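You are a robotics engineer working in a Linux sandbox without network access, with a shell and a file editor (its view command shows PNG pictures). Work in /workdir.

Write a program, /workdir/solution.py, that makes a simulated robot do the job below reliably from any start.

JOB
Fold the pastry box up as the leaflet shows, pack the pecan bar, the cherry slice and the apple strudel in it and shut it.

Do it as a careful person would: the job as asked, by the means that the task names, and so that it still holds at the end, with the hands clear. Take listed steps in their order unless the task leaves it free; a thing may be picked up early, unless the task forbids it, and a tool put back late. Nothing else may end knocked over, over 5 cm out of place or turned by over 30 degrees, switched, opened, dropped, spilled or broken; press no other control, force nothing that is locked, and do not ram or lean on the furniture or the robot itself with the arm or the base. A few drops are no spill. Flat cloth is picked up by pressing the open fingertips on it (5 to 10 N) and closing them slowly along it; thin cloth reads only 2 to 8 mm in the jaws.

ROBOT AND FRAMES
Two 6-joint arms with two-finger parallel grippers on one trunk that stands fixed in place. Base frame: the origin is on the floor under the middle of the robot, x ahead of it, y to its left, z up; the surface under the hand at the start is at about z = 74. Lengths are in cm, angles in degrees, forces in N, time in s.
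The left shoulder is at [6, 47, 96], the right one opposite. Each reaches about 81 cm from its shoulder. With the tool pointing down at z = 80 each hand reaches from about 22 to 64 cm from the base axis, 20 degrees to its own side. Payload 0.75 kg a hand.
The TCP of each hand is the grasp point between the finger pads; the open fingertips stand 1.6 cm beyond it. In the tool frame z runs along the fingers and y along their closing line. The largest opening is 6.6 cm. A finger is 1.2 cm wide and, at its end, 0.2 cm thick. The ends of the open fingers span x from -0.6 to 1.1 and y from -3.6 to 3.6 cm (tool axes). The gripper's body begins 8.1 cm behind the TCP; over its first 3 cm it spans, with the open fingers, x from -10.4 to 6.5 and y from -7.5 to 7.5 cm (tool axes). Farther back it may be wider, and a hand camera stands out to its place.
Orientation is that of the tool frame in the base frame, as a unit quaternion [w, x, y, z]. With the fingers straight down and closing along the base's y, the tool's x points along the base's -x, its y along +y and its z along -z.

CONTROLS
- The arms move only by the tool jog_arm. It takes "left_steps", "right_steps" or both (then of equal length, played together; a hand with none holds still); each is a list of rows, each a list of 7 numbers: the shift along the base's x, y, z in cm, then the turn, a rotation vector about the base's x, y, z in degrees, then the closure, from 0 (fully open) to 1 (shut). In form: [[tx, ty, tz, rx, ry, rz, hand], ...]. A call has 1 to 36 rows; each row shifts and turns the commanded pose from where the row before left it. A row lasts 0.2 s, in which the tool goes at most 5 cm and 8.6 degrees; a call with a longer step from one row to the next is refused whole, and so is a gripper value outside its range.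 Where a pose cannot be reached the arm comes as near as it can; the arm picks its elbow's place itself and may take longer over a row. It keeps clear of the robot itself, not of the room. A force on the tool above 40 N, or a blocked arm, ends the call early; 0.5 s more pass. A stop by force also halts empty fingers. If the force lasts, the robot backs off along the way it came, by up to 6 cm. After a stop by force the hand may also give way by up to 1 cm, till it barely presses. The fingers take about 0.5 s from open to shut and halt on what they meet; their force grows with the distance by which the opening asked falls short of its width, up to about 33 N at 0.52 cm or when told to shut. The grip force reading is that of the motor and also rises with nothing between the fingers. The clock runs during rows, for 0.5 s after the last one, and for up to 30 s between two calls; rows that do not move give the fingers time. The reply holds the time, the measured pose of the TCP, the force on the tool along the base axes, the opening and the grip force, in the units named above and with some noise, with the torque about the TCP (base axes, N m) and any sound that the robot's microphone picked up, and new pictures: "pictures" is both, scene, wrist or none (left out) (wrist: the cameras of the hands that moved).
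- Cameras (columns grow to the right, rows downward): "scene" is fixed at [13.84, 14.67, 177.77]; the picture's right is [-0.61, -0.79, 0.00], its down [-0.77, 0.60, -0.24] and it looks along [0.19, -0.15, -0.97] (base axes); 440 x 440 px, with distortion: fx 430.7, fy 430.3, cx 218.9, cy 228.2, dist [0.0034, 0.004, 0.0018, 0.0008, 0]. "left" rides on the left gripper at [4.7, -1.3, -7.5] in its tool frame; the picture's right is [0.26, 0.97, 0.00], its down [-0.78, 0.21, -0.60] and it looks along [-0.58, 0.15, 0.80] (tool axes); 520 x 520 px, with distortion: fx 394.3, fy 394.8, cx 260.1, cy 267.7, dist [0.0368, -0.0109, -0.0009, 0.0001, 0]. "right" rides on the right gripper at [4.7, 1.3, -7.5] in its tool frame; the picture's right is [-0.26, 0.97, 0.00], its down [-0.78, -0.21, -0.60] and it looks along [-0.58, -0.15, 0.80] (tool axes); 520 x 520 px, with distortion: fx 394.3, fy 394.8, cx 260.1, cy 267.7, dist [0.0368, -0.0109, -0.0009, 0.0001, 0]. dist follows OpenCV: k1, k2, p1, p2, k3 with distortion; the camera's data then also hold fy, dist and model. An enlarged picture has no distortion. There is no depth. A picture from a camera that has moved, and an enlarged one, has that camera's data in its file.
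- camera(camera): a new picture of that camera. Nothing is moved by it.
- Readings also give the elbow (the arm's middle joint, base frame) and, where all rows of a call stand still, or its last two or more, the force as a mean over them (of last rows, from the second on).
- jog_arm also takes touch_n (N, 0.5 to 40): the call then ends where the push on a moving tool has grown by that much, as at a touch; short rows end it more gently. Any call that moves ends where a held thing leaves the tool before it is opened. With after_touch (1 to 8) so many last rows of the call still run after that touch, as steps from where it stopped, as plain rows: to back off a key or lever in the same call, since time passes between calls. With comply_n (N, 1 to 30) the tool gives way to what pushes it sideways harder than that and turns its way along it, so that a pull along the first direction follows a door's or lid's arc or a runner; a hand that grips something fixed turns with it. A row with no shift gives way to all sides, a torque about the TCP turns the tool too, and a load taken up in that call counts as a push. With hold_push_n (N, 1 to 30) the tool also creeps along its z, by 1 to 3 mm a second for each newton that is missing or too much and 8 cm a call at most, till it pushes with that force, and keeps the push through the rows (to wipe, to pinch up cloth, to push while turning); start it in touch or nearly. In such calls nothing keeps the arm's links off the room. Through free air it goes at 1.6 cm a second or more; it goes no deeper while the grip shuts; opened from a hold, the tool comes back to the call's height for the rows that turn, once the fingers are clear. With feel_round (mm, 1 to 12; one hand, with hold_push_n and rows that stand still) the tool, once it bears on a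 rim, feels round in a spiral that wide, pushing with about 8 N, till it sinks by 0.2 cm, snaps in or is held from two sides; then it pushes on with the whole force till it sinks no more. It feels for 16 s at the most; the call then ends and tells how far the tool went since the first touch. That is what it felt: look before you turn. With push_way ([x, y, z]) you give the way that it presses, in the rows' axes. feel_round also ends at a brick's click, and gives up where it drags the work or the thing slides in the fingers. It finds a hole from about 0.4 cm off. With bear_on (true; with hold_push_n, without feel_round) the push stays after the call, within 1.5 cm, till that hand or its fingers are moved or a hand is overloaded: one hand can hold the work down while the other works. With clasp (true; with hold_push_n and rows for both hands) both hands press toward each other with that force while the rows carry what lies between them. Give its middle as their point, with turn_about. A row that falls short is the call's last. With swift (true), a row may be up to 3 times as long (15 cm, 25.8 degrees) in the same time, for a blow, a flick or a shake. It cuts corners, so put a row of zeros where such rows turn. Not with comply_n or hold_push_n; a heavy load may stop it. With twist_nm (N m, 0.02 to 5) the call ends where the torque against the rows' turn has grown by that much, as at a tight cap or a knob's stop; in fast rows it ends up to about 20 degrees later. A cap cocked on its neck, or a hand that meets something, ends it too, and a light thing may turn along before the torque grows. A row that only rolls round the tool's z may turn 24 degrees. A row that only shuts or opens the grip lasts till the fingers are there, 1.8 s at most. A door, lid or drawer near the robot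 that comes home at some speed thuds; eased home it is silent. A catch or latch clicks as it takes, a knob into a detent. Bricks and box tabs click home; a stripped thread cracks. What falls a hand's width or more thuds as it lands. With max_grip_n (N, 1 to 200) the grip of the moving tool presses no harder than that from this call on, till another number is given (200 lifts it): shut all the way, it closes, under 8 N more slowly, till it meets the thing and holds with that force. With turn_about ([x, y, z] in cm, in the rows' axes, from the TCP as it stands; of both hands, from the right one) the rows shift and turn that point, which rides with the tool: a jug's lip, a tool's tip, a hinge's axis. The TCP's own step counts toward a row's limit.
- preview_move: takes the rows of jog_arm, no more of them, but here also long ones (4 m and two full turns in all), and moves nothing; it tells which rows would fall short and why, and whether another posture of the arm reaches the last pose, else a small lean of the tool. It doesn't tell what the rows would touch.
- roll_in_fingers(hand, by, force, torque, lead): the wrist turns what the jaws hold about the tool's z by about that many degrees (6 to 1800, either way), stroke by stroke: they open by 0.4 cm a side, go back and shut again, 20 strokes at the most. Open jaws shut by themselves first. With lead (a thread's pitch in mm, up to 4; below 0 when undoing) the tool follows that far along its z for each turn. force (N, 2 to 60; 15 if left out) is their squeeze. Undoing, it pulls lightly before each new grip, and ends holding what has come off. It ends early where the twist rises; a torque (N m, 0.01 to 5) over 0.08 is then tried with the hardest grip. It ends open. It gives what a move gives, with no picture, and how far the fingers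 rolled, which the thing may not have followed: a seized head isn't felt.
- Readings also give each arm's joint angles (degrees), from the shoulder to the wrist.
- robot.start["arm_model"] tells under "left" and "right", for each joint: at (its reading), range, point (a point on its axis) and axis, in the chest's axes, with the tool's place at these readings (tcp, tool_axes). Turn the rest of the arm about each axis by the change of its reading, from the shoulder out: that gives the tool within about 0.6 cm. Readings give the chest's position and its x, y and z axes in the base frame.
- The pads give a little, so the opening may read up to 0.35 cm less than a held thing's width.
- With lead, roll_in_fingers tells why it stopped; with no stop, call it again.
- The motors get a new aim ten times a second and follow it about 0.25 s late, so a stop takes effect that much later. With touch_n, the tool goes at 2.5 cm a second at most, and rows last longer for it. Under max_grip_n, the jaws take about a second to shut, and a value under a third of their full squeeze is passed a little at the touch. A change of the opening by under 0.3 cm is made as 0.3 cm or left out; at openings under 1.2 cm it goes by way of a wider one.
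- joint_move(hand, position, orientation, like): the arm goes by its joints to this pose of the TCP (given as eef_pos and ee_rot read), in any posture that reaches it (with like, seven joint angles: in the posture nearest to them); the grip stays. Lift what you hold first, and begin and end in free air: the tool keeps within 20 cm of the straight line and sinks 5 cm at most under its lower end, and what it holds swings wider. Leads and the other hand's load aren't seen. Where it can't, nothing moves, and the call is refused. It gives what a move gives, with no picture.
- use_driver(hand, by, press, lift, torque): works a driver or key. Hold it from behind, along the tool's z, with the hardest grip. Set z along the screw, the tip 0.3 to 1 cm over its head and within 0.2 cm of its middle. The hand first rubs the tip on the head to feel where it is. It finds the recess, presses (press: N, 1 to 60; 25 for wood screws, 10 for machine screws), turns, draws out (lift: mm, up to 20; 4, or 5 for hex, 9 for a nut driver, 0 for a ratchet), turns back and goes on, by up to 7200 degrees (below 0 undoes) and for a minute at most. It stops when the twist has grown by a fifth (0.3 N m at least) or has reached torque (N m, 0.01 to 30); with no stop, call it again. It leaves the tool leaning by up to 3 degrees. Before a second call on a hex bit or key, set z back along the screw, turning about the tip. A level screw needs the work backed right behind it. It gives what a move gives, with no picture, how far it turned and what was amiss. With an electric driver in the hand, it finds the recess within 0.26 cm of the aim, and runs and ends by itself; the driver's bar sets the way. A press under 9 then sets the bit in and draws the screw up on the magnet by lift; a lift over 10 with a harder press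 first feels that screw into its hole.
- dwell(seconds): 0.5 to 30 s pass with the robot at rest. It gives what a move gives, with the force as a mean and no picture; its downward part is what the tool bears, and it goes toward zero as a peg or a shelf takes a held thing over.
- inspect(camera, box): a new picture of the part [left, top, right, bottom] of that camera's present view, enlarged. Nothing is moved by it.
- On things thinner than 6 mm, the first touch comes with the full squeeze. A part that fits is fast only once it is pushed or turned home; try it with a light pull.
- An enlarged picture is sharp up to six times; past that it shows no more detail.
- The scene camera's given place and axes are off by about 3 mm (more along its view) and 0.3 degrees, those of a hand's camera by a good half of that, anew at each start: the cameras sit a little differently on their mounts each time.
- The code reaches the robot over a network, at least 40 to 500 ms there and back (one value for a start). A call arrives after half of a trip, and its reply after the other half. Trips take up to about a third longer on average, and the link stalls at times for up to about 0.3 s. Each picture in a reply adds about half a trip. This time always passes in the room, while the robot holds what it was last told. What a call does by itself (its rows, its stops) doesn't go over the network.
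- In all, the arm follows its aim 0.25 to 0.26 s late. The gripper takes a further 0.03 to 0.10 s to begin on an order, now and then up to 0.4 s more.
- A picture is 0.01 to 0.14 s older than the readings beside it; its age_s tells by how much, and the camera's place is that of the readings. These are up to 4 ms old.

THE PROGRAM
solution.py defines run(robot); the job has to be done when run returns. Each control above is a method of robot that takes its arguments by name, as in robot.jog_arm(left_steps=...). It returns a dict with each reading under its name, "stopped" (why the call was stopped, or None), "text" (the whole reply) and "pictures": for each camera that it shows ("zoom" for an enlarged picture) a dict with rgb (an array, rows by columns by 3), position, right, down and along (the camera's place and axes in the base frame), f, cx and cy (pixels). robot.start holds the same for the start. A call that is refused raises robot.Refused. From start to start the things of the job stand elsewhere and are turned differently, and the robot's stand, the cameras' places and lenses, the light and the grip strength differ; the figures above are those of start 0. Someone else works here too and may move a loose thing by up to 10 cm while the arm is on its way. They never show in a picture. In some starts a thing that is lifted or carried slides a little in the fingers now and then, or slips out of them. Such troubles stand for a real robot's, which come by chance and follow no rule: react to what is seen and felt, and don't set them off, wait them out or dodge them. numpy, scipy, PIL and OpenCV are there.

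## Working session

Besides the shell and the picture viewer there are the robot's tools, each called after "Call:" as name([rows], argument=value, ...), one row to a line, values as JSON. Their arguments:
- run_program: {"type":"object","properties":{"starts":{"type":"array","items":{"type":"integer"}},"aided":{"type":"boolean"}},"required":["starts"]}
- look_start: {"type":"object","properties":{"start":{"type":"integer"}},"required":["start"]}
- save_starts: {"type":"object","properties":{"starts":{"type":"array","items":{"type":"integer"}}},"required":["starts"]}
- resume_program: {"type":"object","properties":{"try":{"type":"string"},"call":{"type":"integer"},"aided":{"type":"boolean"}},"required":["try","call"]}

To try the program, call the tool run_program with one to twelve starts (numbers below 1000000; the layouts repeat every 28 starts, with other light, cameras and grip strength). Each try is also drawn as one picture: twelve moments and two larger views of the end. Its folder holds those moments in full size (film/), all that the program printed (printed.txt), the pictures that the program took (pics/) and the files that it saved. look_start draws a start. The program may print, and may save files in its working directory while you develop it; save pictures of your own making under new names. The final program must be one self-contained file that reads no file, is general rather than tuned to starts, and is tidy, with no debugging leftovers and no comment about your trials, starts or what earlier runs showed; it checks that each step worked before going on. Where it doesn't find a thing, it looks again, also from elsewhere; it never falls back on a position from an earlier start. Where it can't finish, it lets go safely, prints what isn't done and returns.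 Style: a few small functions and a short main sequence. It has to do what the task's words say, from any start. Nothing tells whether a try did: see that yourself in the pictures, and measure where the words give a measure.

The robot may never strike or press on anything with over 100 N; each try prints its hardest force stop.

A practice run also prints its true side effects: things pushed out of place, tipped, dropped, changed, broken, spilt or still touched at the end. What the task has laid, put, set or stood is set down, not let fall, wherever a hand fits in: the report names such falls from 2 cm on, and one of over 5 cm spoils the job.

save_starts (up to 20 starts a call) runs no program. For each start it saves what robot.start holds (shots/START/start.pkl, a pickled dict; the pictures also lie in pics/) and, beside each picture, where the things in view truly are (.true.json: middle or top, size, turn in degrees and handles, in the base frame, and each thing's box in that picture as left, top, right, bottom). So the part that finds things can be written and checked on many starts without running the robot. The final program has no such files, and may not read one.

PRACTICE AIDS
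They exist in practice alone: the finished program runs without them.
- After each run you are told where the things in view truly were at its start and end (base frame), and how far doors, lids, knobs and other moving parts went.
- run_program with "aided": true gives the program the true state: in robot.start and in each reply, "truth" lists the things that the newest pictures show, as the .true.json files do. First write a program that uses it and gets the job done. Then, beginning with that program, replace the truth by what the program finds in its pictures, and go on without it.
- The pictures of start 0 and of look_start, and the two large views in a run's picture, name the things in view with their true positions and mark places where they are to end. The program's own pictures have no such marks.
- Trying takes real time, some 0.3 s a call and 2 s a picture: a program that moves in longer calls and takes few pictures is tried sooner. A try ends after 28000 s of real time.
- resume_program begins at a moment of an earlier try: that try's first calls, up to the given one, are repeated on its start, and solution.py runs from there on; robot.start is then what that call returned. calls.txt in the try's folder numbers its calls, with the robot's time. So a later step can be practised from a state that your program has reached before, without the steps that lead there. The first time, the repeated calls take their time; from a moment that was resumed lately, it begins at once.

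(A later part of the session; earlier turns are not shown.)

```bash
cd /workdir/dev; cat src/70_pack.py src/75_lid.py src/78_main.py src/25_pastry.py
```

```text
# ---------------------------------------------------------------- packing
PAD, SOFT = np.array([0.42, 0, 1.0]), 3.5
# Where each pastry is lowered and where it is laid, across the box; the cherry slice moves the pecan bar up.
LANES = {'pecan bar': (3.9, 3.9), 'cherry slice': (-1.5, 0.55), 'apple strudel': (-4.4, -4.4)}


def approach(middle, R):
    """The pose from which the hand has a last look at the pastry."""
    return put(PAD + [-2.5, 0, 7], middle + 3 * UP, R)


def pastry_axes(cell, name, middle, yaw):
    """The tool's axes for taking the pastry and for laying it lengthwise in the box.

    One that lies far out is taken askew, which the jaws put right, and at need with one finger higher."""
    arm, (X, Y, _) = cell.right, cell.box.R.T
    lane, turn = cell.at(LANES[name][0], 0, 2), (yaw - cell.box.yaw() + 90) % 180 - 90
    lays = [leaning(arm, lane, X, -Y, tilt) for tilt in range(0, 41, 4)]

    def poses(axes):
        return [approach(middle, axes[0])] + [put(PAD, point + z * UP, R) for z in (0, 9) for point, R in zip((middle, lane), axes)]
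    for skew, roll in ((0, 0), (8, 0), (16, 0), (16, 6), (22, 6), (22, 12), (22, 18), (22, 24)):
        choices = [(Rz(turn + flip + a) @ rv(b * Y) @ lay, lay)
                   for lay in lays for flip in (0, 180) for a in {skew, -skew} for b in {roll, -roll}]
        with contextlib.suppress(Trouble):
            return easiest(arm, choices, poses, 10, 4)
    raise Trouble(f'the {name} is out of reach')


def take_pastry(cell, name, middle, yaw, sure):
    """Grips the pastry softly, unless its place is unsure and a last look misses it. Gives the tool's axes for laying it."""
    arm = cell.right
    R, lay = pastry_axes(cell, name, middle, yaw)
    travel(arm, *approach(middle, R), height=TABLE + 11)
    found = spot(arm.view(), cell.wood, name, middle, 3, 0.4)
    offset = np.abs((found[0] - middle) @ Rz(yaw))[:2] if found else np.full(2, np.inf)
    if not sure and (np.any(offset > (1.2, 4.5)) or abs(sind(found[1] - yaw)) > 0.25):
        return None
    point = np.array([*middle[:2], TABLE + PASTRIES[name] - 0.3 - 1.3 * abs(R[2, 1])])
    in_box = np.abs(cell.in_box_frame(point)[:2]).max() < 8
    arm.follow([(*put(PAD, point + 3.5 * UP, R), 4.9 if in_box else 6)], step=1.5)
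    arm.settle(0.2)
    arm.move(*put(PAD, point, R), step=0.7)
    arm.set_opening(0, 6, max_grip_n=SOFT)
    return lay


def holds_pastry(arm):
    return 2.3 < arm.read('opening') < 4.6


def box_in_place(cell, held):
    """Looks at the box past what the right hand holds; if that hides too much of it, with the left hand."""
    if cell.look(cell.right, held=held):
        return True
    survey(cell.left, cell.at(0, 18, 2), 38)
    seen = cell.look(cell.left)
    park(cell.left)
    return seen


def carry_to_lane(cell, name, R):
    """Carries the pastry over its lane, looks at the box and sets it down. Tells whether it got there.

    The farther the wrist turns, the more the pastry tips on the way, and so the higher it is carried."""
    arm, (p0, R0), (lowered, laid) = cell.right, cell.right.goal(), LANES[name]

    def pose(x, z):
        return put(PAD, cell.at(x, 0.2, THICK + PASTRIES[name] - 0.7 + z), R)
    high = 6.5 + min(3.5, abs(arm.joints(*pose(lowered, 7))[5] - arm.q[5]) / 55)
    if not (holds_pastry(arm) and arm.move(p0 + high * UP, R0, step=1.2) and holds_pastry(arm)):
        return False
    cell.doubt(0.1, 0.2)
    corners = np.array([cell.at(lowered + x, y, z) for x in (-2.1, 2.1) for y in (-6, 6) for z in (high, high + 3)])
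    if not (arm.swing(*pose(lowered, high)) and holds_pastry(arm) and box_in_place(cell, corners)):
        return False
    arm.move(*pose(lowered, 3.2), step=1.2)
    arm.settle(0.15)
    return holds_pastry(arm) and arm.move(*pose(lowered, 0.3), step=0.6) and holds_pastry(arm) \
        and arm.follow([pose(laid, 0.3), pose(laid, 0)], step=0.3)


def lay_pastry(cell, name, R):
    """Sets what the right hand holds down in its lane, or else where it lay."""
    arm, (p0, R0), width, there = cell.right, cell.right.goal(), cell.right.read('opening'), False
    with contextlib.suppress(Trouble):
        there = carry_to_lane(cell, name, R)
    if not there and holds_pastry(arm):
        travel(arm, p0 + 2 * UP, R0, height=p0[2] + 10)
        arm.move(p0, R0, step=0.7)
    arm.set_opening(max(width, 3.4) + 0.7, 3)
    lift_off(arm, 8)


def pack(cell, name):
    """Takes the pastry from wherever it lies till it is seen lying in its lane."""
    near, before = cell.tray[0], np.zeros(3)
    for attempt in range(6):
        middle, yaw = find_pastry(cell, name, near)
        X, Y, _ = cell.in_box_frame(middle)
        if abs(X - LANES[name][1]) < 1.1 and abs(Y) < 2.6 and abs(sind(yaw - cell.box.yaw())) < 0.16:
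            return
        if attempt:
            inspect(cell, cell.right, 0, 0)
        lay = take_pastry(cell, name, middle, yaw, np.linalg.norm(middle - before) < 1)
        if lay is not None:
            lay_pastry(cell, name, lay)
        near, before = cell.at(*cell.right.tip()), middle
    raise Trouble(f'the {name} does not come to lie in the box')


# ---------------------------------------------------------------- the lid
AJAR = [{'back': back, 'lid': lid, 'right wing': 88 if lid > 60 else 65}
        for back, lid in ((0, 0), (16, 0), (35, 28), (52, 54), (88, 72), (90, 91))]
# The arguments of lid_pose: till the back wall stands, round the lid's edge, and till both wings are in.
UPRIGHT = ((8, 0, 20, 58), (16, 0, 12, 58), (40, 5, 11, 58), (52, 14, 10, 56), (60, 24, 9, 54), (66, 28, 5, 52),
           (72, 30, 3.5, 50), (80, 32, 3.5, 48))
ROUND = ((4, 45), (4, 43, 15, 11), (4, 41, 22, 19, 5.9), (4, 40, 24, 26, 5.1))
WINGS_IN = ((40, 4.2, 36, 24, 29, 5.1), (50, 4.5, 36, 24, 30, 5.1), (60, 5, 36, 23, 30, 5.1), (64, 6, 38, 14, 18, 5.8),
            (68, 7.5, 42, 0, 0, 5), (74, 9, 45, 0, 0, 2))


def wing_pose(box, back=0.0):
    """The pose in which the fingers have the left wing at the angle at which it enters the box and rubs on its side."""
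    X, Y, _ = box.R.T
    R = frame(-UP * cosd(40) - Y * sind(40), X)
    R = rv(0.85 * back * X) @ rv(-5 * Y) @ (R if R[2, 0] < 0 else R @ Rz(180))
    box = box.bent({'back': back, 'lid': back / 20, 'left wing': 85})
    return put(fingertip(), box.point([-9.4, 22.4, THICK / 2], 'left wing'), R)


def raise_lid(cell):
    """Bends the lid up by its left wing, so that a finger fits under it."""
    arm, (p, R) = cell.left, wing_pose(cell.box)
    travel(arm, p + 6 * UP, R, height=TABLE + 9)
    arm.set_opening(3.5, 0, max_grip_n=8)
    arm.move(p + 0.2 * UP, R, step=1)
    arm.settle(0.12, 4)
    arm.set_opening(0, 4)
    if not 0.1 < arm.read('opening') < 0.7:
        raise Trouble('the left wing is not between the fingers')
    arm.follow([wing_pose(cell.box, back) for back in np.linspace(8, 80, 10)], step=1, turn=3)
    arm.set_opening(4)
    lift_off(arm, 4)


def guard_pose(cell, opening):
    """The right hand's lower fingertip on the front wall; the upper one guides the flap in as it opens."""
    point, Y = cell.at(0, -8.3, 5), cell.box.R[:, 1]
    R = leaning(cell.right, point, Y, -Y, 45)
    return put(fingertip(-np.sign(R[2, 1]), opening), point, R)


def hold_front(cell):
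    """The right hand holds the box down by its front wall; the left one then looks at the lid."""
    for _ in range(3):
        p, R = guard_pose(cell, 0)
        press_on(cell.right, p + R @ fingertip(), R, 18)
        inspect(cell, cell.left, 0, 20, 36)
        x, y, z = cell.right.tip()
        if abs(x) < 1.5 and -8.85 < y < -7.6 and 4.4 < z < 5.8:
            return
        lift_off(cell.right)
    raise Trouble('the box cannot be held down')


def lid_pose(arm, back, lid, u, tilt, aside=0, roll=0, opening=OPEN):
    """One fingertip on the lid's outer face, u from its crease. Leaning aside and rolling take the other
    round the lid's edge to the right wing."""
    box = arm.cell.box.bent({'back': back, 'lid': lid})
    X, along = box.R[:, 0], box.frames()['lid'][0][:, 1]
    R = rv(-aside * along) @ rv(-tilt * X) @ leaning(arm, box.p, X, -X, 0) @ Rz(roll)
    return *put(fingertip(-np.sign(R[:, 1] @ X), opening), box.point([3.8, 13.4 + u, -0.35], 'lid'), R), opening


def way_to_wing(arm):
    """The poses that lead behind the lid, push the back wall upright and take the right wing."""
    back, lid = arm.cell.box.angles['back'], arm.cell.box.angles['lid']
    if lid < 42:
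        return [lid_pose(arm, *station) for station in UPRIGHT] + [lid_pose(arm, 91, 25, *hand) for hand in ROUND]
    return [lid_pose(arm, back, lid, *hand) for hand in ROUND] + [lid_pose(arm, 85, 40, 2.5, *ROUND[-1][1:])]


def push_lid(arm, lid, *hand):
    """Pushes the lid on to this angle, the harder the more the hand lags, and makes up for its giving way sideways."""
    p, R, opening = lid_pose(arm, 91, lid, *hand)
    X, inward = arm.cell.box.R[:, 0], arm.cell.box.R @ [0, -cosd(lid), -sind(lid)]
    for force in range(3, 16, 3):
        aside = np.clip((arm.pose()[0] - arm.goal()[0]) @ X - 0.6, 0, 1)
        arm.follow([(p - aside * X, R, opening)], step=0.5, turn=3, load=force * inward)
        if (p - arm.pose()[0]) @ inward < 0.5:
            return
    raise Trouble('the lid is stuck')


def shut_lid(cell):
    """The right hand holds the box; the left one pushes the lid over and holds the springy right wing in."""
    arm, guard, Y = cell.left, cell.right, cell.box.R[:, 1]
    hold_front(cell)
    if cell.box.angles['back'] < 10:
        raise_lid(cell)
        cell.mark('raised')  #dev
    poses = way_to_wing(arm)
    travel(arm, poses[0][0] + 15 * UP + 3 * Y, poses[0][1], height=arm.goal()[0][2])
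    arm.set_opening(OPEN, 0, max_grip_n=SQUEEZE)
    arm.follow(poses[:-3], step=1.2, turn=3)
    arm.follow(poses[-3:], step=0.5, turn=3, load=-3 * Y)
    for station in WINGS_IN:
        push_lid(arm, *station)
    guard.follow([(*guard_pose(cell, 1.2), 1.2)], step=0.2, rest=2)
    push_lid(arm, 82, 10.5, 45, 0, 0, 0.2)
    guard.push(np.zeros(3))
    guard.move(guard.goal()[0] + 8 * (UP - Y), guard.goal()[1])
    arm.follow([lid_pose(arm, 90, 90, 12, 45, 0, 0, 0.2)], step=0.3, rest=3, load=-10 * UP)
    lift_off(arm, 14)


def is_shut(cell):
    """Looks with each hand at how the lid stands."""
    for arm, y in ((cell.left, 8), (cell.right, 0)):
        park(arm.other())
        inspect(cell, arm, 0, y, 36, maybe=AJAR)
    return cell.box.angles['back'] > 83 and cell.box.angles['back'] + cell.box.angles['lid'] > 175


# ---------------------------------------------------------------- the job
def get_bearings(cell):
    """Finds the blank and the tray; seeing the blank from several sides shows each arm's errors."""
    find_blank(cell)
    inspect(cell, cell.left, 0, 10, 30, -30)
    park(cell.left)
    inspect(cell, cell.right, 0, -5, 34)
    inspect(cell, cell.right, 0, -8, 24, 30)
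    cell.tray = find_pastry(cell, 'cherry slice')
    park(cell.right)


def between_the_hands(cell):
    return clear_of_tray(cell, 21.5, [(39, y, -11) for y in np.arange(14.5, 22, 0.5)])


def within_lid_reach(cell):
    return clear_of_tray(cell, 11.5, [(41.2, y, 8 - 2 * y) for y in np.arange(4, 11, 0.5)])


def fold_sides(cell):
    """The blank is first slid to where the left hand reaches its left edge."""
    for _ in range(4):
        edge, pinch = cell.at(-12.9, 0, 0)[0], Pinch(cell, cell.left, 'left', 0, 4.5)
        shift = np.array([np.clip(edge, 28, 31) - edge, max(0, 15.5 - cell.box.p[1]), 0])
        if edge > 26 and pinch.room(pinch.side) > 8 or np.linalg.norm(shift) < 1 or pinch.angle > 70:
            break
        slide(cell, shift)
        inspect(cell, cell.left, 0, 0, 32)
    crease(cell, 'left', 0, 4.5, 134, 70)
    place_box(cell, between_the_hands(cell))
    crease(cell, 'right', 3, 4.5, 134, 70)


def fold_all_ears(cell):
    """The inner wall is raised a little first, while the hand that does it has room there."""
    crease(cell, 'inner', 0, 5.0, 100, 12)
    place_box(cell, between_the_hands(cell))
    inspect(cell, cell.left, 0, 9)
    fold_ears(cell, cell.left, cell.right, 'back')
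    lift_off(cell.right)
    park(cell.right)
    fold_ears(cell, cell.right, cell.left, 'front')


def fold_front(cell):
    if cell.box.angles['front'] < 20:
        lift_front(cell)
        cell.mark('lifted')  #dev
        park(cell.right)
        lift_off(cell.left)
    place_box(cell, clear_of_tray(cell, 14, [(38.6, y, 0) for y in np.arange(10, 15, 0.5)]))
    cell.mark('placed')  #dev
    if cell.box.angles['top'] < 78:
        lock_front(cell)
    park(cell.right)


def crease_lid(cell):
    """The flap and the left wing are to stand upright; the right wing is left springy, to hold the lid shut."""
    inspect(cell, cell.left, 0, 0)
    place_box(cell, within_lid_reach(cell), 10)
    crease(cell, 'flap', 0, 3.7, 170, 89)
    crease(cell, 'left wing', 23, 3.7, 152, 84)
    crease(cell, 'right wing', 23, 3.7, 116, 59)
    park(cell.left)


def pack_pastries(cell):
    inspect(cell, cell.right, 0, 0)
    for name in LANES:
        pack(cell, name)


def shut_box(cell):
    if not is_shut(cell):
        if cell.left.leeway(*way_to_wing(cell.left), *[lid_pose(cell.left, 91, *station) for station in WINGS_IN]) < 5:
            park(cell.right)
            place_box(cell, within_lid_reach(cell), 10)
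            park(cell.left)
        shut_lid(cell)
        cell.doubt(0.5, 2)
        for name in ('back', 'lid', 'flap', 'left wing', 'right wing'):
            cell.expect(name, 90, 5)
        if not is_shut(cell):
            raise Trouble('the lid does not stay shut')
    park(cell.right)


def any_of(*creases):
    return [{name: angle} for name in creases for angle in (5, 50, 90)]


# Each step, what it is for, and how the creases may stand after a trouble in it.
STEPS = ((get_bearings, 'finding the blank and the pastries', []),
         (fold_sides, 'folding the sides up', any_of('left', 'right')),
         (fold_all_ears, 'folding the ears in', any_of(*[name for name in CREASES if 'ear' in name])),
         (fold_front, 'locking the front wall', [{'front': 88, 'top': 30, 'inner': 110}, {'front': 50, 'top': 15, 'inner': 50}]),
         (crease_lid, "folding the lid's flap and wings", any_of('flap', 'left wing', 'right wing')),
         (pack_pastries, 'packing the pastries', []),
         (shut_box, 'shutting the lid', AJAR))


def let_go(cell):
    """Draws both hands back from the work, the one that holds it down last, and takes them aside."""
    for arm in sorted((cell.left, cell.right), key=lambda arm: -arm.load[2]):
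        with contextlib.suppress(Trouble):
            arm.push(np.zeros(3))
            arm.set_opening(min(OPEN, arm.read('opening') + 1.5))
            p, R = arm.goal()
            arm.move(*drawn_in(arm, p - 5 * R[:, 2], R), step=1)
        with contextlib.suppress(Trouble):
            park(arm)


def take_stock(cell, maybe):
    """Looks anew at where the box is and how its creases stand."""
    cell.doubt(1, 4, **{name.replace(' ', '_'): 8 for angles in maybe for name in angles})
    for arm in (cell.left, cell.right):
        inspect(cell, arm, 0, 4, 36, maybe=maybe)
        park(arm)


def attempt(cell, step, maybe):
    """Does a step, going at it again after a trouble. Gives the last trouble if it cannot be done."""
    trouble = None
    for _ in range(3):
        try:
            if trouble and cell.tray:
                take_stock(cell, maybe)
            return step(cell)
        except Trouble as error:
            trouble = error
            log('==== TROUBLE', cell.calls, error, traceback.format_exc()[-500:].replace('\n', '|'))  #dev
            let_go(cell)
    return trouble


def run(robot):
    cell = Cell(robot)
    for i, (step, _, maybe) in enumerate(STEPS):
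        trouble = attempt(cell, step, maybe)
        if trouble:
            print(f'Stopped, since {trouble}. Not done:', '; '.join(what for _, what, _ in STEPS[i:]) + '.')
            return
    print('The box is folded, packed and shut.')
# ---------------------------------------------------------------- the pastries and how they are seen
PASTRIES = {'pecan bar': 2.4, 'cherry slice': 2.3, 'apple strudel': 2.8}
GRID = 0.25


def ramp(x, low, high):
    return np.clip((x - low) / (high - low), 0, 1)


def relief(image):
    return image - cv2.GaussianBlur(image, (0, 0), 2)


def tints(view):
    """Redness, yellowness and brightness of each pixel; where the red is washed out, the redness is guessed."""
    r, g, b = cv2.split(np.log(cv2.GaussianBlur(np.float32(view.rgb), (0, 0), 0.8) + 8))
    return np.dstack([np.where(r > np.log(255), np.maximum(r - g, 0.4 * (g - b)), r - g), g - b, g])


def stencil(yaw, margin):
    """A pastry's outline, grown by a margin, with its short axis along yaw."""
    ticks = np.arange(-28, 29) * GRID
    across, along = np.abs(np.dstack(np.meshgrid(ticks, ticks, indexing='ij')) @ Rz(yaw)[:2, :2]).transpose(2, 0, 1)
    return np.float32(ramp(np.minimum(1.95 - across, 5 - along) + margin, -GRID / 2, GRID / 2))


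def spot(view, wood, name, centre, reach, least):
    """The middle of a pastry and the turn of its short axis, if it is seen within reach of centre.

    Its colours are judged against those of the table's wood."""
    ticks = np.arange(-reach - 7, reach + 7, GRID)
    points = centre + np.dstack([*np.meshgrid(ticks, ticks, indexing='ij'), np.zeros((len(ticks),) * 2)])
    u, v = np.float32(view.pixels(points)).transpose(2, 0, 1)
    red, yellow, light = cv2.split(cv2.remap(tints(view) - wood, u, v, cv2.INTER_LINEAR))
    clear = np.float32(cv2.remap(view.clear, u, v, cv2.INTER_NEAREST))
    lattice = clear * ramp(relief(light), 0.03, 0.1) * ramp(-relief(red), 0, 0.04) \
        * ramp(relief(yellow), -0.02, 0.02) * ramp(red + yellow, -0.05, 0.05)
    glaze = ramp(red - 0.6 * yellow, 0.05, 0.12)
    dough = ramp(yellow - red, 0.08, 0.18) * ramp(yellow, 0, 0.08) * ramp(red, -0.3, -0.2)
    like = clear * {'pecan bar': glaze, 'cherry slice': np.maximum(glaze, lattice), 'apple strudel': dough}[name]
    found = []
    for yaw in range(0, 180, 2):
        body = stencil(yaw, 0)
        ring, core = stencil(yaw, 0.8) - body, stencil(yaw, -0.6)
        score = cv2.filter2D(like, -1, body / body.sum() - 0.6 * ring / ring.sum())
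        score += 0.4 * cv2.filter2D(1 - clear, -1, body / body.sum())
        latticed = ramp(cv2.filter2D(lattice, -1, core / core.sum()), 0.06, 0.17)
        score -= 0.5 * (1 - latticed if name == 'cherry slice' else latticed)
        i = np.unravel_index(score.argmax(), score.shape)
        found.append((score[i], points[i], yaw))
    score, middle, yaw = max(found, key=lambda f: f[0])
    log('   spot', name, round(float(score), 2), middle[:2], yaw, HOOK.pastry(name, view, middle, yaw))  #dev
    return (middle, yaw) if score > least else None
```

```bash
cd /workdir/dev; cat src/90_dev.py; cat b.sh s.sh lk.sh ed.py; ls /workdir/runs | tail -14
```

```text
TN={'front':'front wall','top':'wall top','inner':'inner wall','back':'back wall','lid':'lid','flap':'lid flap','left':'left side','right':'right side','left wing':'left lid wing','right wing':'right lid wing'}
SHORT={n:''.join(w[0] for w in n.split()).upper() if ' ' in n else n for n in NAMES}
def take_truth(s):
    for t in s.reply.get('truth') or []: s.truth[t['name'].replace('pastry box ','')]=t
def true_angles(s): return {n:s.truth[TN.get(n,n)]['now'] for n in CREASES if TN.get(n,n) in s.truth}
LAST={}
def moved(t,every):
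    now=np.array([*t['centre'][:2],t['yaw']/3])
    if not every and np.abs(now-LAST.get('@',0)).max()<0.45: return ''
    LAST['@']=now; return f" @{t['centre'][0]},{t['centre'][1]},{t['yaw']:.0f}"
def state(s,every=False):
    try: return state0(s,every)
    finally: LAST.update(true_angles(s))
def state0(s,every):
    t=s.truth.get('pastry box')
    return (' '.join(f'{SHORT[n]}={a:.1f}' for n,a in true_angles(s).items() if abs(a)>2.5 and (every or abs(a-LAST.get(n,0))>0.25))+moved(t,every)+(f" z{t['centre'][2]} tilt{t['tilt']}" if t['tilt'] or t['centre'][2]>74.25 else '')) if t else ''
def trace(s,arm,force=False):
    r=s.reply; extra=[l[:160] for l in r['text'].split('\n') if not any(l.startswith(k) for k in ('stops so','time_s','left_','right_','chest','left joints','right joints','pictures','truth'))]
    if s.verbose or force or extra or r['stopped']:
        (p,R),(p0,R0)=arm.pose(),arm.goal(); B=s.box.R
        v=lambda a,n:','.join(f'{x:.{n}f}' for x in a)
        log(f"{s.calls}{arm.hand[0]}",v(B.T@(p+R@fingertip()-s.box.p),1),'e'+v(B.T@(p-p0),1),'F'+v(B.T@arm.read('contact_force'),0),*(['M'+v(B.T@arm.read('torque'),1),'r'+v(B.T@rvec(R@R0.T),1)] if s.verbose>1 else []),f"w{arm.read('opening'):.2f}/{arm.read('grip_force'):.0f}",NOTE.pop() if NOTE else '',state(s),(r['stopped'] or '')[:90],*extra)
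NOTE=[]
def compare(s,tag):
    ta=true_angles(s); t=s.truth.get('pastry box'); yaw=atand(s.box.R[1,0],s.box.R[0,0])
    log(f'{s.calls:3d}  ',tag,('err '+str(np.array([*(s.box.p[:2]-t['centre'][:2]),yaw-t['yaw']]).round(1))) if t else f'box {s.box.p[:2]} {yaw:.1f}',' '.join(f"{SHORT[n]}={a:.0f}±{s.spread(n):.0f}"+(f'({ta[n]:.0f})' if n in ta else '') for n,a in s.box.angles.items() if n!='base' and (s.spread(n)>1.5 or abs(a-ta.get(n,0))>1.5)))
def overlay(v,box,col=(0,0,255)):
    im=v.rgb.copy(); uv=v.linearised(box,box.p)[0]
    for (x,y) in uv: cv2.circle(im,(int(x*4+.5),int(y*4+.5)),4,col,-1,cv2.LINE_AA,2)
    return im
def shot(s,view,box,quality):
    n=len(s.shots); s.shots.append(s.calls)
    cv2.imwrite(f'fit_{s.calls:04d}.jpg',overlay(view,box)[...,::-1])
def snapshot(s):
    d={k:v for k,v in s.__dict__.items() if k not in('robot','reply','left','right','box')}
    d['box']=(s.box.p,s.box.R,s.box.angles)
    for h in('left','right'): d[h]={k:v for k,v in getattr(s,h).__dict__.items() if k!='cell'}
    return d
def mark(s,name):
    log(f'==== {name} call {s.calls} t={s.reply["time_s"]}',state(s,True)); pickle.dump(snapshot(s),open(f'ck_{name}.pkl','wb'))
SNAPS={}
REPLIES={}
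def snap(s):
    SNAPS[s.calls]=pickle.dumps(snapshot(s))
    REPLIES[s.calls]={**{k:v for k,v in s.reply.items() if k not in ('pictures','text','arm_model')},'sent':{h:getattr(s,h).sent for h in ('left','right')}}
def restore(s,d):
    s.box=Box(*d.pop('box'))
    for h in('left','right'): getattr(s,h).__dict__.update(d.pop(h))
    s.__dict__.update(d); s.take_truth()
def zoom(s,P=None,half=14):
    p=s.reply['pictures'].get('scene') if 0 else getattr(s,'scene_cam',None)
    if p is None:
        p=s.call('camera',camera='scene')['pictures']['scene']; p=s.scene_cam={k:v for k,v in p.items() if k!='rgb'}
    P=s.at(0,0,2) if P is None else P
    Q=(P-p['position'])@np.column_stack([p['right'],p['down'],p['along']]); u=p['f']*Q[:2]/Q[2]+[p['cx'],p['cy']]
    w=half*p['f']/Q[2]; u=np.clip(u,w,440-w)
    r=s.call('inspect',camera='scene',box=[int(x) for x in (u[0]-w,u[1]-w,u[0]+w,u[1]+w)])
    cv2.imwrite(f'fit_{s.calls:04d}.jpg',r['pictures']['zoom']['rgb'][...,::-1])
for f in (snap,take_truth,trace,compare,shot,mark,zoom): setattr(Cell,f.__name__,f)
class HOOK:
    cell=None
    def pastry(name,view,middle,yaw):
        t=HOOK.cell.truth.get(name); im=view.rgb.copy()
        cv2.polylines(im,[np.int32(view.pixels(middle+np.array([(1.95,5,0),(1.95,-5,0),(-1.95,-5,0),(-1.95,5,0)])@Rz(yaw).T))],True,(0,0,255))
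        cv2.imwrite(f'fit_{HOOK.cell.calls:04d}.jpg',im[...,::-1])
        return t and f"err {(middle-t['centre'])[:2].round(1)} {(yaw-t['yaw']+90)%180-90:.0f} z{t['centre'][2]} tilt{t['tilt']}"
def run(robot):
    cell=HOOK.cell=Cell(robot)
    if 'RESUME' in globals():
        import base64; restore(cell,pickle.loads(base64.b64decode(RESUME)))
    try: main(cell)
    except Exception: log(traceback.format_exc()[-900:])
    pickle.dump(SNAPS,open('snaps.pkl','wb')); pickle.dump(REPLIES,open('replies.pkl','wb'))
    log('==== end call',cell.calls,'t',cell.reply['time_s'],state(cell,True))
def Rx(a): return rv([a,0,0])
#!/bin/bash
# b.sh main.py [run checkpoint]: dev build
cd /workdir/dev; cat src/[1-7]*.py src/90_dev.py $1 > /workdir/solution.py
if [ -n "$2" ]; then python3 - "$2" "$3" >> /workdir/solution.py <<'P'
import sys,glob,base64,pickle
k=sys.argv[2]
f=sorted(glob.glob(f'/workdir/runs/{sys.argv[1]}*/'+('snaps.pkl' if k.isdigit() else f'ck_{k}.pkl')),key=len)[0]; b=open(f,'rb').read()
if k.isdigit(): b=pickle.loads(b)[int(k)]
print(f'RESUME={base64.b64encode(b)!r}'); print(f.split('/')[-2],'call',pickle.loads(b)['calls'],file=sys.stderr)
P
fi
python3 -m py_compile /workdir/solution.py
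#!/bin/bash
# s.sh n [pattern]: summary of the last n runs
for d in $(ls -d /workdir/runs/* | tail -${1:-1}); do echo "## $(basename $d) $(grep -c FAILED $d/log.txt) failed looks"; grep -E "${2:-====|Trouble|Error}" $d/log.txt | cut -c1-${W:-200} | sed 's/==== //' | tail -n ${N:-12}; done
#!/bin/bash
# lk.sh run from: the looks of a run from a mark on, in short
awk "/==== $2/,/${3:-XXXX}/" /workdir/runs/$1/log.txt | grep -vE '^ *[0-9]+[lr] ' | grep -E "look|expect|felt|spot" | sed -E 's/\[[-0-9, ]*\] step \[[^]]*\]//; s/(top|inner)=[-0-9]+±[0-9]+\([0-9]+\) ?//g; s/look[0-9]+ //' | cut -c1-130 | paste -sd' ' | sed 's/   expect/\nexp/g; s/  */ /g'
def sub(f,a,b):
    f='/workdir/dev/src/'+[x for x in __import__('os').listdir('/workdir/dev/src') if x.startswith(str(f))][0]
    s=open(f).read(); assert s.count(a)==1,(f,a,s.count(a)); open(f,'w').write(s.replace(a,b))
def cut(f,a,b,new):
    f='/workdir/dev/src/'+[x for x in __import__('os').listdir('/workdir/dev/src') if x.startswith(str(f))][0]
    s=open(f).read(); assert s.count(a)==1,(f,a,s.count(a)); i=s.index(a); j=s.index(b,i) if b else len(s); open(f,'w').write(s[:i]+new+s[j:])
097_start54
097_start55
098_start29
098_start35
098_start51
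098_start56
098_start57
098_start60
098_start64
098_start65
098_start68
098_start69
098_start75
098_start76
```

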